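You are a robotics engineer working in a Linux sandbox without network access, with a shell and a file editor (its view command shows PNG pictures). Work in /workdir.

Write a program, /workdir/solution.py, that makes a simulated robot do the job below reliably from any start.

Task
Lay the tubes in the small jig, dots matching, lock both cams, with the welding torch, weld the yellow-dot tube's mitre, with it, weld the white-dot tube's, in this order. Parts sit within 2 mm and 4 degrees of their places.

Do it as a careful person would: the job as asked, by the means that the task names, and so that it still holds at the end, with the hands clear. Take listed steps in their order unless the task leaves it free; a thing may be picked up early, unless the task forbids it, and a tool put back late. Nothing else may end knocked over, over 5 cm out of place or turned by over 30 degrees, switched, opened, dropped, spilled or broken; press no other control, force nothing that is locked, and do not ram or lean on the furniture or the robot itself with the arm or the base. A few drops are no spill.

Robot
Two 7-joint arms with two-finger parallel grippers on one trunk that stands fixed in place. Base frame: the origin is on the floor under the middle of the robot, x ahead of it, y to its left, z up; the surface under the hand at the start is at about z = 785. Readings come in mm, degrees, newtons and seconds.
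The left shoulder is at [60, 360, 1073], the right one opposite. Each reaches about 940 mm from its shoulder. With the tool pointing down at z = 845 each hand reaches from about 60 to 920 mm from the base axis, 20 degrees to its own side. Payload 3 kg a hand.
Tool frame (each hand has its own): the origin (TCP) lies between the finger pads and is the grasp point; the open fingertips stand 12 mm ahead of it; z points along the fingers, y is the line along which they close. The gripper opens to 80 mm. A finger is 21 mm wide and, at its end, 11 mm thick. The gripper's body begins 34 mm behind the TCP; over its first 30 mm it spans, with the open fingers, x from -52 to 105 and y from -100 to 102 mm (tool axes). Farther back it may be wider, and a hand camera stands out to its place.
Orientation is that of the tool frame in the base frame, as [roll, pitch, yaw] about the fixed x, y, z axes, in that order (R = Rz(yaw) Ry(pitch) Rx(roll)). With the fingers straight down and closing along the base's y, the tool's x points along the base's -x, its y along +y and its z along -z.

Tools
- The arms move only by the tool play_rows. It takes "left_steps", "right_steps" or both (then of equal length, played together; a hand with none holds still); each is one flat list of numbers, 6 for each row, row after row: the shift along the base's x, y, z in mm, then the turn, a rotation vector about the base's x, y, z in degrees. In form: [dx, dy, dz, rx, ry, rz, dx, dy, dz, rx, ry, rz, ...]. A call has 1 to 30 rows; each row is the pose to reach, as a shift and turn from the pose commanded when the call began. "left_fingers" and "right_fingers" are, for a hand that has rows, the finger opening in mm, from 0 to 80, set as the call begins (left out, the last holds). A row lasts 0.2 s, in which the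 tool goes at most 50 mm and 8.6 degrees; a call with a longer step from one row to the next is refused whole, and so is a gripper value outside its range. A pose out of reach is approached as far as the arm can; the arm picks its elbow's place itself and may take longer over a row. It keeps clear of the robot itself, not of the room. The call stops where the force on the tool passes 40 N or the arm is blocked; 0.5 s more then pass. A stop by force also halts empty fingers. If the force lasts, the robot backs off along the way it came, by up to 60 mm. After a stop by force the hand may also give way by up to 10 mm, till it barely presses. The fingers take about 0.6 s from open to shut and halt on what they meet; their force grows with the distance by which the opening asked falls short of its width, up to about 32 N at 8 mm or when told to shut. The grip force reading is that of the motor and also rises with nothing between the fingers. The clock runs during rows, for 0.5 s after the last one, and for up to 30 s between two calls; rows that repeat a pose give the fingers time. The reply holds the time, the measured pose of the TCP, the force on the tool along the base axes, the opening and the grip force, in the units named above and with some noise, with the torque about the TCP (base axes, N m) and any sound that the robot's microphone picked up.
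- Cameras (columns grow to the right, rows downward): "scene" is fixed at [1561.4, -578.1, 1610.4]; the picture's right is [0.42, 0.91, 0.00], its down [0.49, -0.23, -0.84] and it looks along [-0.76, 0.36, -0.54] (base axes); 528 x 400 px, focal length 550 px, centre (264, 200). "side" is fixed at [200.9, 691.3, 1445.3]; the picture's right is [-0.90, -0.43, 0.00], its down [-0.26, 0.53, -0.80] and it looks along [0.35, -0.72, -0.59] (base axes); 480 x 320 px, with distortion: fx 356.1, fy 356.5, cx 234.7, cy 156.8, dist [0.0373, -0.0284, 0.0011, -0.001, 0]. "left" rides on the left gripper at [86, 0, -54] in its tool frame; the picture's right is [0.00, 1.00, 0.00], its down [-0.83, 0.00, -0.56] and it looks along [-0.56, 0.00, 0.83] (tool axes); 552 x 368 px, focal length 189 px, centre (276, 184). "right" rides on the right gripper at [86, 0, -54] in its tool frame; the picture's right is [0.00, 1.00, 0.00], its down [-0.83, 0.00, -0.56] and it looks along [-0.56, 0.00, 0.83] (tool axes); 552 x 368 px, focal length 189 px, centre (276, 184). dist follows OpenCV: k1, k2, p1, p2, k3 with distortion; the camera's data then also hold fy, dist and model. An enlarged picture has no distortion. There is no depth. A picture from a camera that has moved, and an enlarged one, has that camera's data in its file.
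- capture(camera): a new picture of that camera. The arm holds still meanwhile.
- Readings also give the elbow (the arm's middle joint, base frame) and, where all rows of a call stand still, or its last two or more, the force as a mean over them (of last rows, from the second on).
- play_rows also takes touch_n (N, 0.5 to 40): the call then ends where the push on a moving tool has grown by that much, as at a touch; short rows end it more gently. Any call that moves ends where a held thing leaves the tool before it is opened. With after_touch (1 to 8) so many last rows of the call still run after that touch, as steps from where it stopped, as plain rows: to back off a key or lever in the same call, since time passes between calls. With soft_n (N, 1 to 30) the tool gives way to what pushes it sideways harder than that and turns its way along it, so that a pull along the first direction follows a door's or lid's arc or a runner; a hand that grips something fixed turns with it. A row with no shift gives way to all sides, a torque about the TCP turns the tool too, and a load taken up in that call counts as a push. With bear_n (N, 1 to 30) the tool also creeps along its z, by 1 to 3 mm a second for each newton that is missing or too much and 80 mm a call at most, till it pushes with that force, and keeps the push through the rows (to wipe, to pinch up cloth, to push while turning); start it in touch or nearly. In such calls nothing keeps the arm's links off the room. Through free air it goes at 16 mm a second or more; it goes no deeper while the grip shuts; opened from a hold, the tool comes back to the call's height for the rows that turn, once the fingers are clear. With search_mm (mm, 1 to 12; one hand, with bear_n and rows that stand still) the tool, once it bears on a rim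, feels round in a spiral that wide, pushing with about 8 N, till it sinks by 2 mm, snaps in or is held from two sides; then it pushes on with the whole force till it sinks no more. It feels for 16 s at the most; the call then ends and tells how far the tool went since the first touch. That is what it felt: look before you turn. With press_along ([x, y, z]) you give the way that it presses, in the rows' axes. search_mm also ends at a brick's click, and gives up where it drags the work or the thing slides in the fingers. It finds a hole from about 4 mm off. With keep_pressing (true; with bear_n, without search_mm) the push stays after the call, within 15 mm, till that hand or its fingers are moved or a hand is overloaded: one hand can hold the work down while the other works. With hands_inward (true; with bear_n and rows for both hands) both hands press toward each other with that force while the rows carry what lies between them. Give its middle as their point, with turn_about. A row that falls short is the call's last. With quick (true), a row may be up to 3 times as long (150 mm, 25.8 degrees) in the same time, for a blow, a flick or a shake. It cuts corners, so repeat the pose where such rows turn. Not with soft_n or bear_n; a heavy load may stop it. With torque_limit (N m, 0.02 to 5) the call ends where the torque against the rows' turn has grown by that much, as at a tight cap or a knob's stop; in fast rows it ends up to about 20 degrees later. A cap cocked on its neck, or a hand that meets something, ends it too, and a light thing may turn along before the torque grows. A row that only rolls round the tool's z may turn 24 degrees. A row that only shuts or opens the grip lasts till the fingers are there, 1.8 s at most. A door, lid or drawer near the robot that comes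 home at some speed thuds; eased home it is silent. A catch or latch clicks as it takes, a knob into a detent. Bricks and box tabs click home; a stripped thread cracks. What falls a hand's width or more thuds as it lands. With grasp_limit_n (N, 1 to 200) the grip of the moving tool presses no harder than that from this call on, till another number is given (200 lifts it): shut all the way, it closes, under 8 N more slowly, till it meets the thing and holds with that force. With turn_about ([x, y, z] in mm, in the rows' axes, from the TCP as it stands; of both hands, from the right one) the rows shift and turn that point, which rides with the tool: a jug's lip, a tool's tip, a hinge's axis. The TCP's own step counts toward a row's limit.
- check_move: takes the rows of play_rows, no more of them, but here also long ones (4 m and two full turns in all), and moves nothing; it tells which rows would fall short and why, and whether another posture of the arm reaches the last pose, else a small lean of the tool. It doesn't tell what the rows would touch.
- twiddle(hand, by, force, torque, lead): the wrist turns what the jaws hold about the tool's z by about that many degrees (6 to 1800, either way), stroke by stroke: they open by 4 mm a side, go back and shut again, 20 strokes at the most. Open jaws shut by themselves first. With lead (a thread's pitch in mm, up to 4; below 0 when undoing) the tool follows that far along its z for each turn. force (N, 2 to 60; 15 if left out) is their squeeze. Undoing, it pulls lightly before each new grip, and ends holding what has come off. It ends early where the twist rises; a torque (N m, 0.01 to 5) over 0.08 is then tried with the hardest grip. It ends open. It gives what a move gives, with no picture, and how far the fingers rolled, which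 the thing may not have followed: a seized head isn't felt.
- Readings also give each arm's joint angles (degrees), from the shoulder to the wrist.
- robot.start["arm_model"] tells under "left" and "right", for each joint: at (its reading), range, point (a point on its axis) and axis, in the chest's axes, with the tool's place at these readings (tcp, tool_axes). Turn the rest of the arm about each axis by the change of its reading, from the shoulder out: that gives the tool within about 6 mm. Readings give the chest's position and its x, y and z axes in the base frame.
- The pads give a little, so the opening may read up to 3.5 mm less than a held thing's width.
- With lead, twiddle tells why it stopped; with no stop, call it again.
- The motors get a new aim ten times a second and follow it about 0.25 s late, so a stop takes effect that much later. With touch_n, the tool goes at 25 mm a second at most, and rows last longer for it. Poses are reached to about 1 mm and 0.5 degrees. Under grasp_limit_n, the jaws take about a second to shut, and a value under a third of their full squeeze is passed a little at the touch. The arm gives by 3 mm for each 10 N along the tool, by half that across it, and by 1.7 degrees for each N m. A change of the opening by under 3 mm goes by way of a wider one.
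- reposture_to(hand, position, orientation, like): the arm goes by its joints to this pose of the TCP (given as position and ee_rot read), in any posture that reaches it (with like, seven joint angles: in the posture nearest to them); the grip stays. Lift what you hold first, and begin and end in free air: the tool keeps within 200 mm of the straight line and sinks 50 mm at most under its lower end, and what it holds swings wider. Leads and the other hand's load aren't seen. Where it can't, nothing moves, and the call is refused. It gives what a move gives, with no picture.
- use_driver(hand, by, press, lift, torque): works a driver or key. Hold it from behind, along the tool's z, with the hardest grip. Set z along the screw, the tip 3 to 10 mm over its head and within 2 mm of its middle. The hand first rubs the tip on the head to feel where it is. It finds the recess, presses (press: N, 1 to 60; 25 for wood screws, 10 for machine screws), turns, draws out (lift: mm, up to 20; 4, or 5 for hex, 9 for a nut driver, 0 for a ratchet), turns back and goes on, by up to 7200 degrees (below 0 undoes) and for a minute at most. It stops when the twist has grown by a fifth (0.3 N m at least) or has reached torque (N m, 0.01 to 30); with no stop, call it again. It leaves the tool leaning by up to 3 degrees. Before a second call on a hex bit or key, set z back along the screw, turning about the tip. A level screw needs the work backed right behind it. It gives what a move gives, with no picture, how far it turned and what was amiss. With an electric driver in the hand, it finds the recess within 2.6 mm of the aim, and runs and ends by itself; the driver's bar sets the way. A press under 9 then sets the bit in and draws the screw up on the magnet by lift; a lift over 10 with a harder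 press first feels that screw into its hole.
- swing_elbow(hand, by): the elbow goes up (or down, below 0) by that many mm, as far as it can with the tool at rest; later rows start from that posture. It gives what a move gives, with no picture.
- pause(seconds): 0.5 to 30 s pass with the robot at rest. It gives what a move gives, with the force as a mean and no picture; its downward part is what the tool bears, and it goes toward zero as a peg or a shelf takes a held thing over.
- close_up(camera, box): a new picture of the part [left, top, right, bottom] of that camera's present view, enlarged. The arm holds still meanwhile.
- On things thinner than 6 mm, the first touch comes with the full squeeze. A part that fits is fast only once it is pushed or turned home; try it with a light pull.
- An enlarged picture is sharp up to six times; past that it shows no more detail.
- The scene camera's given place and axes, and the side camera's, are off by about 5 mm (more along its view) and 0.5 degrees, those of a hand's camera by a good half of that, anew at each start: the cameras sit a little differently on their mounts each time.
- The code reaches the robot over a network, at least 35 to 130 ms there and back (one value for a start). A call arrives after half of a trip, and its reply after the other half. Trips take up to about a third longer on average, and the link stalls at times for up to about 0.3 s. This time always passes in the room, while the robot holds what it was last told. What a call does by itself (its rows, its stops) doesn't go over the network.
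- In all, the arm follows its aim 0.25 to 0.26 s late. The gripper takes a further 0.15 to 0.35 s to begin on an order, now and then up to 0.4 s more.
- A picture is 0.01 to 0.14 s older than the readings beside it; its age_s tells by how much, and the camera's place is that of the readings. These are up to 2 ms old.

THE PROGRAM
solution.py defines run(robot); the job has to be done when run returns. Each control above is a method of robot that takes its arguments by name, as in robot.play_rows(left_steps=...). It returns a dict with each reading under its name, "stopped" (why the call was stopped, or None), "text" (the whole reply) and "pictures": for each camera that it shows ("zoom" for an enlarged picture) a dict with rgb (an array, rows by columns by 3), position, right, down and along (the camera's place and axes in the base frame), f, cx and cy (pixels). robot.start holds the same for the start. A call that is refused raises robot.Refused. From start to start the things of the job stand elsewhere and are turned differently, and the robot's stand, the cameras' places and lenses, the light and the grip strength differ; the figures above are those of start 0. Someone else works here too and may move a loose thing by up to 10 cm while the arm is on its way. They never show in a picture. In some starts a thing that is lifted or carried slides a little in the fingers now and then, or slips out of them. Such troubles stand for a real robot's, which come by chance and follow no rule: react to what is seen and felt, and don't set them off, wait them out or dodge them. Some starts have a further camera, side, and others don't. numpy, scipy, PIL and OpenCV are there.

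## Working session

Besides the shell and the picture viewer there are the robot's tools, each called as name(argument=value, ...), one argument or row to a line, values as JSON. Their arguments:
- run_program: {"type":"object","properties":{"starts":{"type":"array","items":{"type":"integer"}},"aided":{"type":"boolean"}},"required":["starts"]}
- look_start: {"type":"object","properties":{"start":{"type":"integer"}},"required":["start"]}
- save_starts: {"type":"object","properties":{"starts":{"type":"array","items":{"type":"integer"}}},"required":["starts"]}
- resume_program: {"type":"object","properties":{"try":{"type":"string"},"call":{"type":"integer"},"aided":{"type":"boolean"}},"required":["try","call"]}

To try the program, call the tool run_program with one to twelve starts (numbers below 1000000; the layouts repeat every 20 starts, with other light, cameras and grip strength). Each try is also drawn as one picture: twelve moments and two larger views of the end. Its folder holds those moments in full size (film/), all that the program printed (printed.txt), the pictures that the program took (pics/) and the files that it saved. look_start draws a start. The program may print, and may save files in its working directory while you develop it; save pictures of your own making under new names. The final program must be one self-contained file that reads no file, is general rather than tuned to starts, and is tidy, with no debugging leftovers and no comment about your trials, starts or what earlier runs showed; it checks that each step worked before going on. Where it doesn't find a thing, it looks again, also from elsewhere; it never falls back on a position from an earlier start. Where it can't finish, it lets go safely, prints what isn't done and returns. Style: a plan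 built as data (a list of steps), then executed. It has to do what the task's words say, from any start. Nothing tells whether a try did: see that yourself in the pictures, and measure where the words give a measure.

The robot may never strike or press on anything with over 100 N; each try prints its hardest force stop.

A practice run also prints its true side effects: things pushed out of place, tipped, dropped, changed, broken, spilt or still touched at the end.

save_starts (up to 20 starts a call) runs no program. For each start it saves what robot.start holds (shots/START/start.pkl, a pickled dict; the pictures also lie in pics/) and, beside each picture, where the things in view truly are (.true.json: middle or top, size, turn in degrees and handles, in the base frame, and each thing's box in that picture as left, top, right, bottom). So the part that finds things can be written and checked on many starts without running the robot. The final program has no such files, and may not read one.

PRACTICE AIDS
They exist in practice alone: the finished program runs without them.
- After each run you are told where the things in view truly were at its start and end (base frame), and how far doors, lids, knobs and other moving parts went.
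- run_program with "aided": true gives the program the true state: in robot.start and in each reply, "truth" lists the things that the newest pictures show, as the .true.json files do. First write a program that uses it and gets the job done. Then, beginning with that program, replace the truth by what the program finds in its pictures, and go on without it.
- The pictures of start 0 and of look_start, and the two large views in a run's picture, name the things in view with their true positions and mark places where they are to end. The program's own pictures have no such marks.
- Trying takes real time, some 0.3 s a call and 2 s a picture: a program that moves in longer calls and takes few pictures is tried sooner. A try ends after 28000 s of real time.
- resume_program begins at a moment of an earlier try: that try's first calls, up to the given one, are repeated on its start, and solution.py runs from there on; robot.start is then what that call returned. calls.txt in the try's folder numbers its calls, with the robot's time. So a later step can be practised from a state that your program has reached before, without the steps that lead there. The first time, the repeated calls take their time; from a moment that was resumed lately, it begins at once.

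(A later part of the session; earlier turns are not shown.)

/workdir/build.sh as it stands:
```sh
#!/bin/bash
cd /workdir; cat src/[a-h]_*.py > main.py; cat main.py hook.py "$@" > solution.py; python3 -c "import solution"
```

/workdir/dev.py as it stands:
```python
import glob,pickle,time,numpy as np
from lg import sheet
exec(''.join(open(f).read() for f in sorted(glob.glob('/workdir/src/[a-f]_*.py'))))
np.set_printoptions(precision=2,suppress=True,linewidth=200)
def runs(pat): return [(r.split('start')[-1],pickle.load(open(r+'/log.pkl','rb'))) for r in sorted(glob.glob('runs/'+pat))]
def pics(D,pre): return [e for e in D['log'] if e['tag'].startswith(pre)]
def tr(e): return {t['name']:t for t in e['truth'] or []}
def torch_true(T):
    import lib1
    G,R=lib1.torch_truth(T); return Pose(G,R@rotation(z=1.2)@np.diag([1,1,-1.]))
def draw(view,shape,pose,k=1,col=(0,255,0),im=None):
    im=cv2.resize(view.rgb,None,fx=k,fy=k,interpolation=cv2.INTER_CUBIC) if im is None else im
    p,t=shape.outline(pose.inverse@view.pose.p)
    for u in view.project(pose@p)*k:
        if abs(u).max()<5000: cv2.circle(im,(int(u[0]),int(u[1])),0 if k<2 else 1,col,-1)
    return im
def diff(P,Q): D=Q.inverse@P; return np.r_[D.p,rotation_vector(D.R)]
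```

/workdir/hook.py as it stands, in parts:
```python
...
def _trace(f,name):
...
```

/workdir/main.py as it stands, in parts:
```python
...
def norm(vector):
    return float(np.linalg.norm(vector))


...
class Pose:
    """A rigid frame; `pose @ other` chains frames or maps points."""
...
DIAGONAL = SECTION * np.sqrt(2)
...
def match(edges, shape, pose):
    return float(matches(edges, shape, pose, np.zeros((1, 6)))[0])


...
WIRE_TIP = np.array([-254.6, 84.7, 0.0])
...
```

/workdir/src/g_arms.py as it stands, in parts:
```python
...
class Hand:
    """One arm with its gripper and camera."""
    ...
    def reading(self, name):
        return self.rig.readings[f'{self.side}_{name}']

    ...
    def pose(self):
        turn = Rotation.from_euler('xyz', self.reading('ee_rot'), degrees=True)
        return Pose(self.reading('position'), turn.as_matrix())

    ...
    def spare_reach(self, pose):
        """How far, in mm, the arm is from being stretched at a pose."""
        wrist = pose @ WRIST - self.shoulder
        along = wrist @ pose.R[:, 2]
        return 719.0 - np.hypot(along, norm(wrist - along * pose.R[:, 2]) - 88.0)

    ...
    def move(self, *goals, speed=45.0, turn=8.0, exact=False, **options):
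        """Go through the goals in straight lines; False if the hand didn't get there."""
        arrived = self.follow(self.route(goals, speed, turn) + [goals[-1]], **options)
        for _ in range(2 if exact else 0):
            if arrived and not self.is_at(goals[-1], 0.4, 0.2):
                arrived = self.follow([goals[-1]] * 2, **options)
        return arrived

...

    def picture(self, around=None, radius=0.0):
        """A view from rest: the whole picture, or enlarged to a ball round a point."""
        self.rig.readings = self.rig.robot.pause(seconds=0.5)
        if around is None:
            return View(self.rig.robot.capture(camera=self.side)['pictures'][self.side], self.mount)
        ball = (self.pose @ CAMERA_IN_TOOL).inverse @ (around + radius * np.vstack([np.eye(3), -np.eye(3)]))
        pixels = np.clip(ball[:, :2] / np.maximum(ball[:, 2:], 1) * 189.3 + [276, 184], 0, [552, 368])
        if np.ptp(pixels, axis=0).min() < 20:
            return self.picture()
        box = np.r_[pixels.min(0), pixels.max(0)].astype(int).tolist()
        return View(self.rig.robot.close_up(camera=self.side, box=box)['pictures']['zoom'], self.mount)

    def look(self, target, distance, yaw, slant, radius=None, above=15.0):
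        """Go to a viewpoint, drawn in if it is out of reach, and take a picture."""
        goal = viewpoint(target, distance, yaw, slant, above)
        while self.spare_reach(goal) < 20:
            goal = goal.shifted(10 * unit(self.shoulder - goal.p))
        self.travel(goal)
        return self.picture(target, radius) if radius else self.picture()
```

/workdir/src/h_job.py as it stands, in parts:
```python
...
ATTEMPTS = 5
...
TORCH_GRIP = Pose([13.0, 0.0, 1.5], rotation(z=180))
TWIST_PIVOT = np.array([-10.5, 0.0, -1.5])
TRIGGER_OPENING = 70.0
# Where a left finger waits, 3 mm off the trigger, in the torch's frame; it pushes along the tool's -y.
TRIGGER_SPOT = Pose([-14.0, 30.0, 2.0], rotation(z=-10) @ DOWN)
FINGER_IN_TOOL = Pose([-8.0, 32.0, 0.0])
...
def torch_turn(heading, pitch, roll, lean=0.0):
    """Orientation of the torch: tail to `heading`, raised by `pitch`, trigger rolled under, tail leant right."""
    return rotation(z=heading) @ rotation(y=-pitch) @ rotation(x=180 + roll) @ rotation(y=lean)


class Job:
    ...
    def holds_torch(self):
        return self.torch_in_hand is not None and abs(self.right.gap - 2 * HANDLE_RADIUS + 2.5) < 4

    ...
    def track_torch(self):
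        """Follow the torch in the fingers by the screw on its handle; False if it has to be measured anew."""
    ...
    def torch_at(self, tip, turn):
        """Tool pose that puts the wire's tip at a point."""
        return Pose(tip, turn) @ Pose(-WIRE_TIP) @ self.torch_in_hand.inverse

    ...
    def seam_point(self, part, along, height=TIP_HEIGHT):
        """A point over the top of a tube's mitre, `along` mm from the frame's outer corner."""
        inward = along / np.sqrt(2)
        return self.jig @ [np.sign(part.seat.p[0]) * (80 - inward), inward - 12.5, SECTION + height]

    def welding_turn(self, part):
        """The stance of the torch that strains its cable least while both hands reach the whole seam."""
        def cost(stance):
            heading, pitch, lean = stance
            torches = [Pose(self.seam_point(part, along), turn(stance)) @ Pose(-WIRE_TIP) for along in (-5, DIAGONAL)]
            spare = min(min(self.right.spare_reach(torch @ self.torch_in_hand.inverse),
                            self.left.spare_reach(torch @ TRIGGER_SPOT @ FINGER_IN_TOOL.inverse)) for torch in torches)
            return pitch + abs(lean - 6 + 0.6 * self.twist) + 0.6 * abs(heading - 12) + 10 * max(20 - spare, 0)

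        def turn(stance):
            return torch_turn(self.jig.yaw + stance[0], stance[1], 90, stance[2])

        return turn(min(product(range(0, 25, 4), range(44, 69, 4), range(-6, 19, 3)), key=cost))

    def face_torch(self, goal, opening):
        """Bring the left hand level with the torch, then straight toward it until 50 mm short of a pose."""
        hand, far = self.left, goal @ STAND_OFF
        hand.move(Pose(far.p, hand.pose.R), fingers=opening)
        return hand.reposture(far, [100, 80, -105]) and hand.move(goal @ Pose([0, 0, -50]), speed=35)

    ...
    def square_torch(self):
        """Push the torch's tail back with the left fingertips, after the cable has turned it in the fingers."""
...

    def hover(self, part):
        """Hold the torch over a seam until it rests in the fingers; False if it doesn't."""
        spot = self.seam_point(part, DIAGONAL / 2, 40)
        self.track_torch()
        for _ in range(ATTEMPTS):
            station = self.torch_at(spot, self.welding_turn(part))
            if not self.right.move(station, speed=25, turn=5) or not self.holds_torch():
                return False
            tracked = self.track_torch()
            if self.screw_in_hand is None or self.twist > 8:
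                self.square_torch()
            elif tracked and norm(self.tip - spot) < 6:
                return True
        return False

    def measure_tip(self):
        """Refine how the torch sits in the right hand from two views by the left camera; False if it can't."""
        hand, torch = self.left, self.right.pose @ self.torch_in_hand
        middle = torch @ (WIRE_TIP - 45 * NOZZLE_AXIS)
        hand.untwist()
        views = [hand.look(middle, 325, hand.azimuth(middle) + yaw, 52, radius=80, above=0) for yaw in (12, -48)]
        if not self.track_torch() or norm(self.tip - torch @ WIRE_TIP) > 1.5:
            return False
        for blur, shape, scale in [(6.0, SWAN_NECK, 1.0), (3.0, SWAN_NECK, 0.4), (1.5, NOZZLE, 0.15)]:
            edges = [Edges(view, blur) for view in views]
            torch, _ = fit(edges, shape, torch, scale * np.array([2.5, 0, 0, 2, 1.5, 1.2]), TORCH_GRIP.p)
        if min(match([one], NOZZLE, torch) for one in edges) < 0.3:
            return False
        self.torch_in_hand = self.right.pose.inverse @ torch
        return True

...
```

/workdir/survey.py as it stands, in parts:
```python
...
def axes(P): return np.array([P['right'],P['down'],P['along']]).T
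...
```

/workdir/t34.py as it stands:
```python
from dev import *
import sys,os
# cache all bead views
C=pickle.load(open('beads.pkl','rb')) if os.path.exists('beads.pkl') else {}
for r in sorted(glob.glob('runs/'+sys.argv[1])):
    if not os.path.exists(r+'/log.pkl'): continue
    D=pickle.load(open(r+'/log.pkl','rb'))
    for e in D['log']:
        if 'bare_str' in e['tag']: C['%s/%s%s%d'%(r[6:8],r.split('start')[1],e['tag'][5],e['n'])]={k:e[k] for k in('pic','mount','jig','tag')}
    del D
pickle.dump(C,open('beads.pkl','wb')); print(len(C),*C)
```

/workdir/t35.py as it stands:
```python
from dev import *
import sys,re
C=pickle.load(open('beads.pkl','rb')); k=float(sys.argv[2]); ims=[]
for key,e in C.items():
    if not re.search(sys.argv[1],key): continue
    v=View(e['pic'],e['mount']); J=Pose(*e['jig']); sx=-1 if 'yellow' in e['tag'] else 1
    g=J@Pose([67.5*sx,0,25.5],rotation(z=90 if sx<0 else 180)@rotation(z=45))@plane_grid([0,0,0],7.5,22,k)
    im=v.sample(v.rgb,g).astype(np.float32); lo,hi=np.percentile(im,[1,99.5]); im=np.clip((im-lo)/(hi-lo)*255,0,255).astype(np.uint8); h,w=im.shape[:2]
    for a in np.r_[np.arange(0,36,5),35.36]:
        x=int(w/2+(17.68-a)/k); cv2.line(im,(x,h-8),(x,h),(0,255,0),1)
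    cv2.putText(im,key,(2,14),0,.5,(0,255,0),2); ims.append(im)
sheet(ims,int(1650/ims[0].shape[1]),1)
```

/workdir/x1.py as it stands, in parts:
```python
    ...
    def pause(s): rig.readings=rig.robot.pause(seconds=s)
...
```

```bash
cd /workdir && python3 - <<'EOF'
import re
p='src/g_arms.py'; s=open(p).read()
s=s.replace('''    def picture(self, around=None, radius=0.0):
        """A view from rest: the whole picture, or enlarged to a ball round a point."""
        self.rig.readings = self.rig.robot.pause(seconds=0.5)
''','''    def rest(self):
        self.rig.readings = self.rig.robot.pause(seconds=0.5)

    def mean_torque(self, count=6):
        """The torque on the resting tool, in its own axes."""
        total = np.zeros(3)
        for _ in range(count):
            self.rest()
            total += self.reading('ft_torque')
        return total / count @ self.pose.R

    def picture(self, around=None, radius=0.0):
        """A view from rest: the whole picture, or enlarged to a ball round a point."""
        self.rest()
''')
open(p,'w').write(s)
p='src/h_job.py'; s=open(p).read()
s=s.replace('''TWIST_PIVOT = np.array([-10.5, 0.0, -1.5])
''','''TWIST_PIVOT = np.array([-10.5, 0.0, -1.5])
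# The torque about the fingers' closing line at which the torch doesn't creep, and its change per degree of lean.
NEUTRAL_TORQUE, TORQUE_PER_LEAN = -0.045, 0.012
''')
a=s.index('    def welding_turn'); b=s.index('    def face_torch')
s=s[:a]+'''    def welding_turn(self, part, trim=0.0):
        """The stance of the torch that strains its cable least while both hands reach the whole seam."""
        def cost(stance):
            heading, pitch, lean = stance
            torches = [Pose(self.seam_point(part, along), turn(stance)) @ Pose(-WIRE_TIP) for along in (-5, DIAGONAL)]
            spare = min(min(self.right.spare_reach(torch @ self.torch_in_hand.inverse),
                            self.left.spare_reach(torch @ TRIGGER_SPOT @ FINGER_IN_TOOL.inverse)) for torch in torches)
            return pitch + 2 * abs(lean) + 0.6 * abs(heading - 12) + 10 * max(20 - spare, 0)

        def turn(stance):
            heading, pitch, lean = stance
            return torch_turn(self.jig.yaw + heading, pitch, 90, lean + trim + 2 - 0.6 * self.twist)

        return turn(min(product(range(0, 25, 4), range(44, 69, 4), range(-4, 11, 2)), key=cost))

'''+s[b:]
a=s.index('    def hover'); b=s.index('    def measure_tip')
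s=s[:a]+'''    def hover(self, part):
        """Hold the torch over a seam, leant so that it rests in the fingers; False if it doesn't."""
        spot, trim = self.seam_point(part, DIAGONAL / 2, 40), 0.0
        self.track_torch()
        for trims_left in range(ATTEMPTS + 1, -1, -1):
            station = self.torch_at(spot, self.welding_turn(part, trim))
            if not self.right.move(station, speed=25, turn=5) or not self.holds_torch():
                return False
            tracked = self.track_torch()
            if self.screw_in_hand is None or self.twist > 8:
                self.square_torch()
            elif tracked and norm(self.tip - spot) < 6:
                wanted = np.clip(trim + (NEUTRAL_TORQUE - self.right.mean_torque()[1]) / TORQUE_PER_LEAN, -7, 7)
                if abs(wanted - trim) < 1.5 or trims_left < 2:
                    return True
                trim = wanted
        return False

'''+s[b:]
open(p,'w').write(s)
EOF
cat > x10.py <<'EOF'
_bs=Job.bare_stretches
def _bs2(job,part):
    seam=job.seam_point(part,DIAGONAL/2,0.5)
    for yaw,slant in [(-60,28),(-60,12),(-35,25),(-120,20),(-90,8)]:
        _ST['stack'].append('extra:%s:%d:%d'%(part.colour,yaw,slant))
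        job.left.look(seam,220,yaw,slant,radius=30)
        _ST['stack'].pop()
    return _bs(job,part)
Job.bare_stretches=_bs2
Hand.mean_torque=_trace(Hand.mean_torque,'mean_torque')
EOF
./build.sh x10.py; cat t32.py; grep -n "measure_tip" runs/034_start83/log.txt | cut -c1-200
```

```text
from dev import *
import sys
ims=[]
for name,D in runs(sys.argv[1]):
    L=D['log']; idx=[k for k,e in enumerate(L) if e['tag'].endswith('measure_tip') and e['hand']=='left']
    for a,b in zip(idx[::2],idx[1::2]):
        e=L[b]; nxt=next(x for x in L[b+2:] if x['hand']=='right'); cur=L[b+1]
        prior=Pose(*e['right'])@Pose(*e['held']); post=Pose(*e['right'])@Pose(*nxt['held'])
        views=[View(L[k]['pic'],L[k]['mount']) for k in (a,b)]
        T={}; [T.update(tr(L[k])) for k in (a,b)]
        nz=T.get('gas nozzle'); 
        print(name,e['n'],e['tag'][5],'prior tip',prior@WIRE_TIP,'post',post@WIRE_TIP-prior@WIRE_TIP,'q',[round(match([Edges(v,1.5)],NOZZLE,post),2) for v in views],nz and np.array(nz['centre'])-post@(WIRE_TIP-37.5*NOZZLE_AXIS))
        for v in views:
            im=draw(v,SWAN_NECK,post,1,(0,255,0)); im=draw(v,SWAN_NECK,prior,1,(255,0,255),im)
            ims.append(cv2.resize(im,(540,540*im.shape[0]//im.shape[1]))[:420])
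h=min(i.shape[0] for i in ims); sheet([i[:h] for i in ims[:int(sys.argv[2])]],3,1)
290: > measure_tip
298: < measure_tip False tip in hand [266.12 -88.97  13.16] <[13.2 -0.4 -0.2] [ -0.1   3.  179.1]>
310: > measure_tip
320: < measure_tip True tip in hand [266.64 -81.21  23.62] <[11.8 -0.5  0.5] [   4.1    3.9 -179.1]>
379: > measure_tip
387: < measure_tip True tip in hand [267.99 -79.4   11.62] <[11.8 -0.6 -0.6] [   3.2    1.7 -178.7]>
446: > measure_tip
454: < measure_tip False tip in hand [266.67 -78.05  31.95] <[11.7 -0.5  1.1] [   3.3    5.9 -178.4]>
470: > measure_tip
478: < measure_tip True tip in hand [265.86 -78.88  38.67] <[11.9 -0.5  1.6] [   2.4    7.6 -178.6]>
```

run_program(
  starts=[102,101,110,103,114,105,107,116],
)

```text
start 102: the program ran to its end; ended at 485 s after 285 calls; force stops 0; side effects: none; picture: runs/038_start102/film.png
truly, at the start (base frame, mm): mitred bar middle [501.0, 124.0, 797.0], turned 60.0 degrees; yellow-dot tube middle [414.0, 231.0, 797.0], turned -156.0 degrees; white-dot tube middle [556.0, 271.0, 797.0], turned -43.0 degrees; welding torch middle [498.0, -421.0, 801.0], turned -4.0 degrees; butt joint plate middle [664.0, 290.0, 787.0], turned -90.0 degrees; white cam lever middle [570.0, -40.0, 811.0], turned to 90.0 degrees (shut 0.0, open 90.0); yellow cam lever middle [460.0, -40.0, 811.0], turned to 90.0 degrees (shut 0.0, open 90.0); butt joint plate middle [716.0, 290.0, 787.0], turned -90.0 degrees; angle bracket middle [687.0, -150.0, 804.0], turned -90.0 degrees; fillet base plate middle [670.0, -150.0, 787.0], turned -90.0 degrees; channel offcut middle [710.0, 56.0, 810.0], turned -92.0 degrees; torch trigger middle [509.0, -402.0, 802.0], turned to -0.0 degrees (shut 0.0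, open 8.0); channel offcut middle [710.0, -21.0, 810.0], turned -90.0 degrees; box section offcut middle [730.0, 492.0, 812.0], turned 0.0 degrees
truly, at the end (base frame, mm): mitred bar middle [515.0, -188.0, 807.0], turned -90.0 degrees; yellow-dot tube middle [448.0, -130.0, 807.0], turned -90.0 degrees; white-dot tube middle [582.0, -130.0, 807.0], turned -90.0 degrees; welding torch middle [501.0, -421.0, 802.0], turned 0.0 degrees; torch trigger middle [510.0, -401.0, 802.0], turned to -0.0 degrees (shut 0.0, open 8.0); box section offcut middle [730.0, 492.0, 812.0], turned 0.0 degrees; gas nozzle middle [387.0, -545.0, 802.0], turned 0.0 degrees; butt joint plate middle [664.0, 290.0, 787.0], turned -90.0 degrees; torch cable middle [799.0, -450.0, 848.0]; butt joint plate middle [716.0, 290.0, 787.0], turned -90.0 degrees; near clamp arm middle [869.0, -381.0, 900.0], turned to 1.3 degrees (shut 0.0, open 85.0); square tube middle [864.0, 462.0, 865.0], turned 0.0 degrees; near clamp handle middle [901.0, -381.0, 950.0], turned to -0.0 degrees (shut 0.0, open 60.0); square tube middle [867.0, 483.0, 865.0], turned 0.0 degrees; first ram pusher middle [852.0, -566.0, 877.0], slid to 21.7 (shut 0.0, open 25.0); square tube middle [870.0, 504.0, 865.0], turned 0.0 degrees
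truly, parts that move: white cam lever turns from 0 (shut) to 90 (open) degrees: 90 at the start, 0.3 to 90 on the way, 0.3 at the end; yellow cam lever turns from 0 (shut) to 90 (open) degrees: 90 at the start, 1.7 to 90 on the way, 1.7 at the end; torch trigger turns from 0 (shut) to 8 (open) degrees: -0 at the start, -0 to 2 on the way, -0 at the end; near clamp arm turns from 0 (shut) to 85 (open) degrees: 1.3 at the start, 1.3 to 1.3 on the way, 1.3 at the end; near clamp handle turns from 0 (shut) to 60 (open) degrees: -0 at the start, -0 to -0 on the way, -0 at the end; first ram pusher slides from 0 (shut) to 25 (open) mm: 21.7 at the start, 21.7 to 21.7 on the way, 21.7 at the end
The job is done.

start 101: the program ran to its end; ended at 564 s after 324 calls; force stops 0; side effects: none; picture: runs/038_start101/film.png
truly, at the start (base frame, mm): mitred bar middle [435.0, 112.0, 797.0], turned -89.0 degrees; yellow-dot tube middle [464.0, 188.0, 797.0], turned -10.0 degrees; white-dot tube middle [350.0, 308.0, 797.0], turned 63.0 degrees; welding torch middle [436.0, -430.0, 800.0], turned -3.0 degrees; torch cable middle [531.0, -333.0, 822.0]; butt joint plate middle [614.0, 340.0, 787.0], turned -90.0 degrees; butt joint plate middle [666.0, 340.0, 787.0], turned -90.0 degrees; angle bracket middle [637.0, -100.0, 804.0], turned -90.0 degrees; near clamp handle middle [851.0, -331.0, 950.0], turned to -0.0 degrees (shut 0.0, open 60.0); near clamp arm middle [819.0, -331.0, 900.0], turned to 1.3 degrees (shut 0.0, open 85.0); fillet base plate middle [620.0, -100.0, 787.0], turned -90.0 degrees; near frame rail middle [795.0, -58.0, 869.0], turned -90.0 degrees; channel offcut middle [660.0, 106.0, 810.0], turned -92.0 degrees;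 white cam lever middle [520.0, 10.0, 811.0], turned to 90.0 degrees (shut 0.0, open 90.0); torch trigger middle [447.0, -410.0, 800.0], turned to -0.0 degrees (shut 0.0, open 8.0); box section offcut middle [680.0, 542.0, 812.0], turned 0.0 degrees
truly, at the end (base frame, mm): mitred bar middle [465.0, -138.0, 807.0], turned -90.0 degrees; yellow-dot tube middle [398.0, -80.0, 807.0], turned -90.0 degrees; white-dot tube middle [532.0, -80.0, 807.0], turned -90.0 degrees; welding torch middle [438.0, -437.0, 798.0], turned -1.0 degrees; torch cable middle [536.0, -329.0, 820.0]; torch trigger middle [448.0, -417.0, 800.0], turned to -0.0 degrees (shut 0.0, open 8.0); butt joint plate middle [614.0, 340.0, 787.0], turned -90.0 degrees; box section offcut middle [680.0, 542.0, 812.0], turned 0.0 degrees; butt joint plate middle [666.0, 340.0, 787.0], turned -90.0 degrees; first ram pusher middle [802.0, -516.0, 877.0], slid to 21.7 (shut 0.0, open 25.0); near clamp arm middle [819.0, -331.0, 900.0], turned to 1.3 degrees (shut 0.0, open 85.0); square tube middle [814.0, 511.0, 865.0], turned 0.0 degrees; near clamp handle middle [851.0, -331.0, 950.0], turned to -0.0 degrees (shut 0.0, open 60.0); square tube middle [817.0, 533.0, 865.0], turned 0.0 degrees; square tube middle [820.0, 554.0, 865.0], turned 0.0 degrees; gas nozzle middle [319.0, -555.0, 797.0], turned -1.0 degrees
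truly, parts that move: near clamp handle turns from 0 (shut) to 60 (open) degrees: -0 at the start, -0 to -0 on the way, -0 at the end; near clamp arm turns from 0 (shut) to 85 (open) degrees: 1.3 at the start, 1.3 to 1.3 on the way, 1.3 at the end; white cam lever turns from 0 (shut) to 90 (open) degrees: 90 at the start, -0 to 90 on the way, -0 at the end; torch trigger turns from 0 (shut) to 8 (open) degrees: -0 at the start, -0 to 2.5 on the way, -0 at the end; yellow cam lever turns from 0 (shut) to 90 (open) degrees: 90 at the start, 1.3 to 90 on the way, 1.3 at the end; first ram pusher slides from 0 (shut) to 25 (open) mm: 21.7 at the start, 21.7 to 21.7 on the way, 21.7 at the end
The job is done.

start 110: the program ran to its end; ended at 1082 s after 640 calls; force stops 0; side effects: none; picture: runs/038_start110/film.png
truly, at the start (base frame, mm): mitred bar middle [603.0, 272.0, 797.0], turned 104.0 degrees; yellow-dot tube middle [582.0, 437.0, 797.0], turned -164.0 degrees; white-dot tube middle [591.0, 357.0, 797.0], turned -170.0 degrees; welding torch middle [631.0, -312.0, 802.0], turned 3.0 degrees; yellow cam lever middle [610.0, 110.0, 811.0], turned to 90.0 degrees (shut 0.0, open 90.0); torch trigger middle [640.0, -292.0, 802.0], turned to -0.0 degrees (shut 0.0, open 8.0); butt joint plate middle [814.0, 440.0, 787.0], turned -90.0 degrees; white cam lever middle [720.0, 110.0, 811.0], turned to 90.0 degrees (shut 0.0, open 90.0)
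truly, at the end (base frame, mm): mitred bar middle [665.0, -38.0, 807.0], turned -90.0 degrees; yellow-dot tube middle [598.0, 20.0, 807.0], turned -90.0 degrees; white-dot tube middle [732.0, 20.0, 807.0], turned -90.0 degrees; welding torch middle [639.0, -313.0, 802.0], turned 9.0 degrees; gas nozzle middle [544.0, -452.0, 802.0], turned 9.0 degrees; torch trigger middle [645.0, -292.0, 802.0], turned to -0.0 degrees (shut 0.0, open 8.0); butt joint plate middle [814.0, 440.0, 787.0], turned -90.0 degrees; yellow cam lever middle [598.0, 122.0, 811.0], turned to 1.3 degrees (shut 0.0, open 90.0); butt joint plate middle [866.0, 440.0, 787.0], turned -90.0 degrees; earth magnet middle [540.0, -813.0, 816.0], turned -90.0 degrees; white cam lever middle [733.0, 122.0, 811.0], turned to -0.0 degrees (shut 0.0, open 90.0); wire speed dial middle [766.0, -824.0, 1004.0], turned to 120.0 degrees (shut 0.0, open 240.0)
truly, parts that move: yellow cam lever turns from 0 (shut) to 90 (open) degrees: 90 at the start, 1.3 to 90 on the way, 1.3 at the end; torch trigger turns from 0 (shut) to 8 (open) degrees: -0 at the start, -0 to 3.3 on the way, -0 at the end; white cam lever turns from 0 (shut) to 90 (open) degrees: 90 at the start, -0 to 90 on the way, -0 at the end; near clamp arm turns from 0 (shut) to 85 (open) degrees: 1.3 at the start, 1.3 to 1.3 on the way, 1.3 at the end; wire speed dial turns from 0 (shut) to 240 (open) degrees: 120 at the start, 120 to 120 on the way, 120 at the end; near clamp handle turns from 0 (shut) to 60 (open) degrees: -0 at the start, -0 to -0 on the way, -0 at the end; first ram pusher slides from 0 (shut) to 25 (open) mm: 21.7 at the start, 21.7 to 21.7 on the way, 21.7 at the end
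The job is done.

start 103: the program ran to its end; ended at 926 s after 564 calls; force stops 0; side effects: none; picture: runs/038_start103/film.png
truly, at the start (base frame, mm): mitred bar middle [680.0, 133.0, 797.0], turned -114.0 degrees; yellow-dot tube middle [576.0, 53.0, 797.0], turned -177.0 degrees; white-dot tube middle [631.0, 307.0, 797.0], turned -77.0 degrees; welding torch middle [641.0, -416.0, 801.0], turned -4.0 degrees; yellow cam lever middle [610.0, -40.0, 811.0], turned to 90.0 degrees (shut 0.0, open 90.0); torch trigger middle [652.0, -396.0, 802.0], turned to -0.0 degrees (shut 0.0, open 8.0); white cam lever middle [720.0, -40.0, 811.0], turned to 90.0 degrees (shut 0.0, open 90.0); angle bracket middle [837.0, -150.0, 804.0], turned -90.0 degrees; fillet base plate middle [820.0, -150.0, 787.0], turned -90.0 degrees
truly, at the end (base frame, mm): mitred bar middle [665.0, -188.0, 807.0], turned -90.0 degrees; yellow-dot tube middle [598.0, -130.0, 807.0], turned -90.0 degrees; white-dot tube middle [732.0, -130.0, 807.0], turned -90.0 degrees; welding torch middle [642.0, -416.0, 802.0], turned -2.0 degrees; gas nozzle middle [522.0, -534.0, 802.0], turned -2.0 degrees; torch trigger middle [652.0, -397.0, 802.0], turned to -0.0 degrees (shut 0.0, open 8.0); butt joint plate middle [814.0, 290.0, 787.0], turned -90.0 degrees; box section offcut middle [880.0, 492.0, 812.0], turned 0.0 degrees; butt joint plate middle [866.0, 290.0, 787.0], turned -90.0 degrees
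truly, parts that move: yellow cam lever turns from 0 (shut) to 90 (open) degrees: 90 at the start, -0 to 90 on the way, -0 at the end; torch trigger turns from 0 (shut) to 8 (open) degrees: -0 at the start, -0 to 2.9 on the way, -0 at the end; white cam lever turns from 0 (shut) to 90 (open) degrees: 90 at the start, 0.4 to 90 on the way, 0.4 at the end; near clamp arm turns from 0 (shut) to 85 (open) degrees: 1.3 at the start, 1.3 to 1.3 on the way, 1.3 at the end; near clamp handle turns from 0 (shut) to 60 (open) degrees: -0 at the start, -0 to -0 on the way, -0 at the end; first ram pusher slides from 0 (shut) to 25 (open) mm: 21.7 at the start, 21.7 to 21.7 on the way, 21.7 at the end
Could not weld the white-dot tube's mitre: the white-dot tube's mitre could not be welded.
Not done: weld the white-dot tube's mitre.

start 114: the program ran to its end; ended at 566 s after 324 calls; force stops 0; side effects: none; picture: runs/038_start114/film.png
truly, at the start (base frame, mm): mitred bar middle [558.0, 69.0, 797.0], turned 96.0 degrees; yellow-dot tube middle [629.0, 191.0, 797.0], turned -116.0 degrees; white-dot tube middle [541.0, 309.0, 797.0], turned -99.0 degrees; welding torch middle [531.0, -463.0, 802.0], turned 2.0 degrees; yellow cam lever middle [510.0, -40.0, 811.0], turned to 90.0 degrees (shut 0.0, open 90.0); butt joint plate middle [714.0, 290.0, 787.0], turned -90.0 degrees; butt joint plate middle [766.0, 290.0, 787.0], turned -90.0 degrees; white cam lever middle [620.0, -40.0, 811.0], turned to 90.0 degrees (shut 0.0, open 90.0); channel offcut middle [760.0, 56.0, 810.0], turned -92.0 degrees; torch trigger middle [539.0, -443.0, 802.0], turned to -0.0 degrees (shut 0.0, open 8.0); angle bracket middle [737.0, -150.0, 804.0],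 turned -90.0 degrees; fillet base plate middle [720.0, -150.0, 787.0], turned -90.0 degrees; channel offcut middle [760.0, -21.0, 810.0], turned -90.0 degrees; box section offcut middle [780.0, 492.0, 812.0], turned 0.0 degrees
truly, at the end (base frame, mm): mitred bar middle [565.0, -188.0, 807.0], turned -90.0 degrees; yellow-dot tube middle [498.0, -130.0, 807.0], turned -90.0 degrees; white-dot tube middle [632.0, -130.0, 807.0], turned -90.0 degrees; welding torch middle [536.0, -463.0, 802.0], turned 7.0 degrees; torch trigger middle [543.0, -442.0, 802.0], turned to -0.0 degrees (shut 0.0, open 8.0); gas nozzle middle [437.0, -599.0, 802.0], turned 7.0 degrees; box section offcut middle [780.0, 492.0, 812.0], turned 0.0 degrees; butt joint plate middle [714.0, 290.0, 787.0], turned -90.0 degrees; butt joint plate middle [766.0, 290.0, 787.0], turned -90.0 degrees; torch cable middle [879.0, -416.0, 858.0]; near clamp arm middle [919.0, -381.0, 900.0], turned to 1.3 degrees (shut 0.0, open 85.0); square tube middle [914.0, 462.0, 865.0], turned 0.0 degrees; first ram pusher middle [902.0, -566.0, 877.0], slid to 21.7 (shut 0.0, open 25.0); square tube middle [917.0, 483.0, 865.0], turned 0.0 degrees; near clamp handle middle [951.0, -381.0, 950.0], turned to -0.0 degrees (shut 0.0, open 60.0); square tube middle [920.0, 504.0, 865.0], turned 0.0 degrees
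truly, parts that move: yellow cam lever turns from 0 (shut) to 90 (open) degrees: 90 at the start, 0.7 to 90 on the way, 0.7 at the end; white cam lever turns from 0 (shut) to 90 (open) degrees: 90 at the start, 0.5 to 90 on the way, 0.5 at the end; torch trigger turns from 0 (shut) to 8 (open) degrees: -0 at the start, -0 to 2.8 on the way, -0 at the end; near clamp arm turns from 0 (shut) to 85 (open) degrees: 1.3 at the start, 1.3 to 1.3 on the way, 1.3 at the end; first ram pusher slides from 0 (shut) to 25 (open) mm: 21.7 at the start, 21.7 to 21.7 on the way, 21.7 at the end; near clamp handle turns from 0 (shut) to 60 (open) degrees: -0 at the start, -0 to -0 on the way, -0 at the end
The job is done.

start 105: the program ran to its end; ended at 834 s after 454 calls; force stops 0; side effects: none; picture: runs/038_start105/film.png
truly, at the start (base frame, mm): mitred bar middle [549.0, 204.0, 797.0], turned 66.0 degrees; yellow-dot tube middle [653.0, 379.0, 797.0], turned 34.0 degrees; white-dot tube middle [515.0, 375.0, 797.0], turned -80.0 degrees; welding torch middle [592.0, -313.0, 801.0], turned -2.0 degrees; angle bracket middle [787.0, -50.0, 804.0], turned -90.0 degrees; fillet base plate middle [770.0, -50.0, 787.0], turned -90.0 degrees; white cam lever middle [670.0, 60.0, 811.0], turned to 90.0 degrees (shut 0.0, open 90.0); torch trigger middle [603.0, -294.0, 802.0], turned to -0.0 degrees (shut 0.0, open 8.0); yellow cam lever middle [560.0, 60.0, 811.0], turned to 90.0 degrees (shut 0.0, open 90.0); channel offcut middle [810.0, 79.0, 810.0], turned -90.0 degrees; near frame rail middle [946.0, -8.0, 869.0], turned -90.0 degrees; near clamp arm middle [969.0, -281.0, 900.0], turned to 1.3 degrees (shut 0.0, open 85.0); near clamp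 handle middle [1001.0, -281.0, 950.0], turned to -0.0 degrees (shut 0.0, open 60.0); channel offcut middle [810.0, 156.0, 810.0], turned -92.0 degrees; torch cable middle [922.0, -379.0, 852.0]; butt joint plate middle [764.0, 390.0, 787.0], turned -90.0 degrees
truly, at the end (base frame, mm): mitred bar middle [615.0, -88.0, 807.0], turned -90.0 degrees; yellow-dot tube middle [548.0, -30.0, 807.0], turned -90.0 degrees; white-dot tube middle [682.0, -30.0, 807.0], turned -90.0 degrees; welding torch middle [590.0, -317.0, 802.0], turned -1.0 degrees; gas nozzle middle [473.0, -438.0, 802.0], turned -1.0 degrees; torch trigger middle [600.0, -298.0, 802.0], turned to -0.0 degrees (shut 0.0, open 8.0); butt joint plate middle [764.0, 390.0, 787.0], turned -90.0 degrees; butt joint plate middle [816.0, 390.0, 787.0], turned -90.0 degrees; box section offcut middle [830.0, 592.0, 812.0], turned 0.0 degrees; tube offcut middle [838.0, -620.0, 800.0], turned -35.0 degrees; torch cable middle [917.0, -375.0, 852.0]; yellow cam lever middle [548.0, 72.0, 811.0], turned to 0.2 degrees (shut 0.0, open 90.0)
truly, parts that move: white cam lever turns from 0 (shut) to 90 (open) degrees: 90 at the start, -0 to 90 on the way, -0 at the end; torch trigger turns from 0 (shut) to 8 (open) degrees: -0 at the start, -0 to 2.2 on the way, -0 at the end; yellow cam lever turns from 0 (shut) to 90 (open) degrees: 90 at the start, 0.2 to 90 on the way, 0.2 at the end; near clamp arm turns from 0 (shut) to 85 (open) degrees: 1.3 at the start, 1.3 to 1.3 on the way, 1.3 at the end; near clamp handle turns from 0 (shut) to 60 (open) degrees: -0 at the start, -0 to -0 on the way, -0 at the end; first ram pusher slides from 0 (shut) to 25 (open) mm: 21.7 at the start, 21.7 to 21.7 on the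 way, 21.7 at the end
The job is done.

start 107: the program ran to its end; ended at 713 s after 403 calls; force stops 0; side effects: none; picture: runs/038_start107/film.png
truly, at the start (base frame, mm): mitred bar middle [545.0, 144.0, 797.0], turned -84.0 degrees; yellow-dot tube middle [637.0, 219.0, 797.0], turned 172.0 degrees; white-dot tube middle [525.0, 377.0, 797.0], turned 81.0 degrees; welding torch middle [531.0, -414.0, 802.0], turned 1.0 degrees; yellow cam lever middle [510.0, 10.0, 811.0], turned to 90.0 degrees (shut 0.0, open 90.0); angle bracket middle [737.0, -100.0, 804.0], turned -90.0 degrees; white cam lever middle [620.0, 10.0, 811.0], turned to 90.0 degrees (shut 0.0, open 90.0); fillet base plate middle [720.0, -100.0, 787.0], turned -90.0 degrees; butt joint plate middle [714.0, 340.0, 787.0], turned -90.0 degrees; channel offcut middle [760.0, 106.0, 810.0], turned -92.0 degrees; near frame rail middle [895.0, -58.0, 869.0], turned -90.0 degrees; near clamp handle middle [951.0, -331.0, 950.0], turned to -0.0 degrees (shut 0.0, open 60.0); channel offcut middle [760.0, 29.0, 810.0], turned -90.0 degrees; torch trigger middle [540.0, -394.0, 802.0], turned to -0.0 degrees (shut 0.0, open 8.0); near clamp arm middle [919.0, -331.0, 900.0], turned to 1.3 degrees (shut 0.0, open 85.0); butt joint plate middle [766.0, 340.0, 787.0], turned -90.0 degrees
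truly, at the end (base frame, mm): mitred bar middle [565.0, -138.0, 807.0], turned -90.0 degrees; yellow-dot tube middle [497.0, -80.0, 807.0], turned -90.0 degrees; white-dot tube middle [632.0, -80.0, 807.0], turned -90.0 degrees; welding torch middle [530.0, -421.0, 802.0], turned 6.0 degrees; torch trigger middle [538.0, -400.0, 802.0], turned to -0.0 degrees (shut 0.0, open 8.0); gas nozzle middle [430.0, -555.0, 802.0], turned 6.0 degrees; butt joint plate middle [714.0, 340.0, 787.0], turned -90.0 degrees; box section offcut middle [780.0, 542.0, 812.0], turned 0.0 degrees; butt joint plate middle [766.0, 340.0, 787.0], turned -90.0 degrees; torch cable middle [874.0, -367.0, 858.0]; first ram pusher middle [902.0, -516.0, 877.0], slid to 21.7 (shut 0.0, open 25.0); near clamp arm middle [919.0, -331.0, 900.0], turned to 1.3 degrees (shut 0.0, open 85.0); tube offcut middle [788.0, -670.0, 800.0], turned -35.0 degrees; square tube middle [914.0, 511.0, 865.0], turned 0.0 degrees; square tube middle [917.0, 533.0, 865.0], turned 0.0 degrees; near clamp handle middle [951.0, -331.0, 950.0], turned to -0.0 degrees (shut 0.0, open 60.0)
truly, parts that move: yellow cam lever turns from 0 (shut) to 90 (open) degrees: 90 at the start, 0.9 to 90 on the way, 0.9 at the end; white cam lever turns from 0 (shut) to 90 (open) degrees: 90 at the start, -0 to 90 on the way, 0 at the end; near clamp handle turns from 0 (shut) to 60 (open) degrees: -0 at the start, -0 to -0 on the way, -0 at the end; torch trigger turns from 0 (shut) to 8 (open) degrees: -0 at the start, -0 to 2.3 on the way, -0 at the end; near clamp arm turns from 0 (shut) to 85 (open) degrees: 1.3 at the start, 1.3 to 1.3 on the way, 1.3 at the end; first ram pusher slides from 0 (shut) to 25 (open) mm: 21.7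 at the start, 21.7 to 21.7 on the way, 21.7 at the end
The job is done.

start 116: the program ran to its end; ended at 484 s after 284 calls; force stops 0; side effects: none; picture: runs/038_start116/film.png
truly, at the start (base frame, mm): mitred bar middle [537.0, 234.0, 797.0], turned -93.0 degrees; yellow-dot tube middle [494.0, 314.0, 797.0], turned 22.0 degrees; white-dot tube middle [516.0, 454.0, 797.0], turned 25.0 degrees; welding torch middle [531.0, -260.0, 802.0], turned -2.0 degrees; torch trigger middle [541.0, -241.0, 802.0], turned to -0.0 degrees (shut 0.0, open 8.0); angle bracket middle [737.0, 0.0, 804.0], turned -90.0 degrees; butt joint plate middle [714.0, 440.0, 787.0], turned -90.0 degrees; fillet base plate middle [720.0, 0.0, 787.0], turned -90.0 degrees; white cam lever middle [620.0, 110.0, 811.0], turned to 90.0 degrees (shut 0.0, open 90.0); near clamp handle middle [951.0, -231.0, 950.0], turned to -0.0 degrees (shut 0.0, open 60.0); yellow cam lever middle [510.0, 110.0, 811.0], turned to 90.0 degrees (shut 0.0, open 90.0); near clamp arm middle [919.0, -231.0, 900.0], turned to 1.3 degrees (shut 0.0, open 85.0); butt joint plate middle [766.0, 440.0, 787.0], turned -90.0 degrees; near frame rail middle [896.0, 42.0, 869.0], turned -90.0 degrees
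truly, at the end (base frame, mm): mitred bar middle [565.0, -38.0, 807.0], turned -90.0 degrees; yellow-dot tube middle [498.0, 20.0, 807.0], turned -90.0 degrees; white-dot tube middle [632.0, 20.0, 807.0], turned -90.0 degrees; welding torch middle [530.0, -261.0, 802.0], turned 0.0 degrees; gas nozzle middle [416.0, -384.0, 801.0], turned 0.0 degrees; butt joint plate middle [714.0, 440.0, 787.0], turned -90.0 degrees; torch trigger middle [540.0, -242.0, 802.0], turned to -0.0 degrees (shut 0.0, open 8.0); butt joint plate middle [766.0, 440.0, 787.0], turned -90.0 degrees; tube offcut middle [788.0, -570.0, 800.0], turned -35.0 degrees; box section offcut middle [780.0, 642.0, 812.0], turned 0.0 degrees; torch cable middle [861.0, -326.0, 852.0]; channel offcut middle [760.0, 206.0, 810.0], turned -92.0 degrees; first ram pusher middle [902.0, -416.0, 877.0], slid to 21.7 (shut 0.0, open 25.0); yellow cam lever middle [498.0, 122.0, 811.0], turned to 2.9 degrees (shut 0.0, open 90.0); tube offcut middle [785.0, -640.0, 800.0], turned -25.0 degrees; wire speed dial middle [666.0, -824.0, 1004.0], turned to 120.0 degrees (shut 0.0, open 240.0)
truly, parts that move: torch trigger turns from 0 (shut) to 8 (open) degrees: -0 at the start, -0 to 1.9 on the way, -0 at the end; white cam lever turns from 0 (shut) to 90 (open) degrees: 90 at the start, -0 to 90 on the way, -0 at the end; near clamp handle turns from 0 (shut) to 60 (open) degrees: -0 at the start, -0 to -0 on the way, -0 at the end; yellow cam lever turns from 0 (shut) to 90 (open) degrees: 90 at the start, 2.9 to 90 on the way, 2.9 at the end; near clamp arm turns from 0 (shut) to 85 (open) degrees: 1.3 at the start, 1.3 to 1.3 on the way, 1.3 at the end; first ram pusher slides from 0 (shut) to 25 (open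) mm: 21.7 at the start, 21.7 to 21.7 on the way, 21.7 at the end; wire speed dial turns from 0 (shut) to 240 (open) degrees: 120 at the start, 120 to 120 on the way, 120 at the end; spool door catch turns from 0 (shut) to 90 (open) degrees: -0 at the start, -0 to -0 on the way, -0 at the end
The job is done.
```

```bash
cd /workdir; cat > wv.py <<'EOF'
import glob,re,sys
for r in sorted(glob.glob('runs/'+sys.argv[1])):
    out=[]; n=0
    for l in open(r+'/log.txt'):
        t=re.sub(r' +',' ',l.strip()); m=re.match(r'#(\d+)',t)
        if m: n=int(m.group(1))
        if t.startswith('> weld:'): out.append('\n  '+t[2:]+'#%d'%n)
        if not out: continue
        if t.startswith('< mean_torque'): out.append('Ty'+t.split('[')[1].split()[1])
        for k,a in [('hover','H'),('measure_tip','M'),('line_up','L'),('face_torch','F'),('weld_stretches','W')]:
            if t.startswith('< '+k) and 'False' in t: out.append(a+'!%d'%n)
        if t.startswith('< measure_tip True'): out.append('M(tw %s)'%t.split('[')[-1].split()[1])
        for k,a in [('square_torch','SQ'),('put_torch_back','BACK'),('pick_torch','PICK'),('weld_run','RUN')]:
            if t.startswith('> '+k): out.append(a+'%d'%n)
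        if t.startswith('< bare_str'): out.append(t[t.index('('):])
        if 'weld_run' not in t and '!!' in t and 'click' not in t: out.append('['+t[t.index('!!')+3:][:50]+']')
    print(r[5:],*out)
EOF
python3 wv.py '038_*'; python3 t33.py '038_*'; python3 t34.py '038_*' >/dev/null; python3 t35.py '^38' 0.11
```

```text
038_start101 
  weld:yellow#193 Ty-0.05 M(tw 13.4) RUN224 () 
  weld:white#249 Ty-0.04 M(tw 3.2) RUN290 () BACK315 [stopped in row 19 (right hand): the force on the t]
038_start102 
  weld:yellow#141 Ty-0.06 Ty-0.05 M(tw 2.5) RUN182 () 
  weld:white#207 Ty-0.07 Ty-0.06 M(tw 2.3) RUN251 () BACK276 [stopped in row 19 (right hand): the force on the t]
038_start103 
  weld:yellow#146 Ty-0.09 Ty-0.03 M(tw 5.8) RUN190 () 
  weld:white#215 Ty-0.12 Ty-0.13 M!243 Ty-0.13 Ty-0.12 M!271 BACK271 PICK278 Ty-0.09 Ty-0.11 Ty-0.04 M(tw 19.4) [left hand out of reach, approached as far as the a] [right hand out of reach, approached as far as the ] W!342 Ty-0.1 Ty-0.07 Ty-0.05 M!382 BACK382 PICK389 Ty-0.12 Ty-0.1 M(tw 16.8) [left hand out of reach, approached as far as the a] [left hand out of reach, approached as far as the a] [left hand out of reach, approached as far as the a] L!451 [left hand out of reach, approached as far as the a] [right hand out of reach, approached as far as the ] W!456 Ty-0.14 Ty-0.11 M(tw 17.4) [left hand out of reach, approached as far as the a] [right hand out of reach, approached as far as the ] W!493 BACK493 PICK500 Ty-0.13 Ty-0.09 M(tw 15.6) [left hand out of reach, approached as far as the a] [right hand out of reach, approached as far as the ] W!555
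038_start105 
  weld:yellow#298 Ty-0.08 Ty-0.05 M(tw 3.3) RUN342 () 
  weld:white#367 SQ372 [left hand out of reach, approached as far as the a] Ty-0.06 M(tw 2.3) RUN420 () BACK445
038_start107 
  weld:yellow#259 Ty-0.06 M(tw -0.9) RUN291 () 
  weld:white#316 SQ321 Ty-0. Ty-0.03 M(tw 0.1) RUN369 () BACK394
038_start110 
  weld:yellow#191 Ty-0.02 Ty-0.06 M(tw 1.4) RUN232 ((9.50 13.30) (22.50 33.30)) SQ265 SQ277 SQ289 SQ301 SQ313 SQ325 SQ337 H!346 SQ351 SQ363 SQ375 SQ387 SQ399 SQ411 SQ423 H!432 BACK432 PICK439 Ty-0.01 Ty-0.04 M(tw 1.9) RUN498 RUN519 () 
  weld:white#544 SQ549 [left hand out of reach, approached as far as the a] Ty0.01 Ty-0.07 Ty-0.05 M(tw -1.7) RUN606 () BACK631
038_start114 
  weld:yellow#177 Ty-0.03 M(tw 0.1) RUN209 () 
  weld:white#234 SQ239 Ty-0.02 Ty-0.04 M(tw -4.9) RUN290 () BACK315
038_start116 
  weld:yellow#140 Ty-0.07 Ty-0.04 M(tw 3.1) RUN181 () 
  weld:white#206 Ty-0.13 Ty-0.06 M(tw -5.7) RUN250 () BACK275
038/101 y twist 13.4 creep z [ 0.  -0.1] after [  7.3  -2.7 -58.6] Ty -0.01 0.03 -0.04 gap 34.9
038/101 w twist 3.3 creep z [ 0.2  0.  -0.   0.1  0.1] after None Ty -0.02 -0.01 -0.02 gap 34.8
038/102 y twist 2.5 creep z [ 0.1 -0.2 -0. ] after [ -1.   -0.2 -41.5] Ty -0.01 -0.03 -0.04 gap 35.0
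038/102 w twist 2.4 creep z [0.  0.1 0. ] after None Ty -0.05 -0.04 -0.02 gap 35.3
038/103 y twist 5.5 creep z [-0.6 -0.3 -0.2 -0.1] after [ 0.4  0.5 -2.5] Ty 0.01 0.01 0.02 gap 35.1
038/105 y twist 3.3 creep z [-0.  -0.   0.  -0.1] after [ -3.8   1.1 -72.5] Ty 0.02 -0.01 0.00 gap 34.8
038/105 w twist 2.3 creep z [ 0.1  0.   0.   0.  -0.  -0. ] after None Ty -0.01 -0.04 -0.06 gap 34.9
038/107 y twist -0.9 creep z [0. 0. 0.] after [0. 0. 0.] Ty 0.00 0.02 0.01 gap 34.7
038/107 w twist 0.1 creep z [ 0. -0.  0.] after None Ty 0.04 0.02 0.03 gap 34.6
038/110 y twist 1.3 creep z [-0.2 -0.  -0.1] after [0. 0. 0.] Ty -0.01 0.02 -0.02 gap 34.9
038/110 y twist 1.8 creep z [-0.3 -0.1  0.   0.  -0.1] after [0.  0.1 0.1] Ty -0.01 0.01 -0.01 gap 34.6
038/110 y twist 1.8 creep z [-0.3 -0.1  0.   0.  -0.1  0.1 -0.  -0.1 -0.1  0.   0.5 -0.5] after [0. 0. 0.] Ty -0.01 -0.05 -0.03 gap 34.6
038/110 w twist -1.6 creep z [0.1 0.  0. ] after None Ty -0.04 -0.03 -0.04 gap 34.7
038/114 y twist 0.0 creep z [-0.2 -0.   0. ] after [0. 0. 0.] Ty 0.02 0.02 0.01 gap 34.6
038/114 w twist -5.0 creep z [-0.  -0.   0.1 -0. ] after None Ty -0.02 0.01 -0.00 gap 34.5
038/116 y twist 3.0 creep z [-0.2 -0.2 -0.1] after [ -1.5  -2.4 -43.6] Ty -0.00 -0.02 -0.01 gap 35.0
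038/116 w twist -5.7 creep z [ 0.   0.1 -0.  -0. ] after None Ty 0.04 0.00 -0.05 gap 34.5
```

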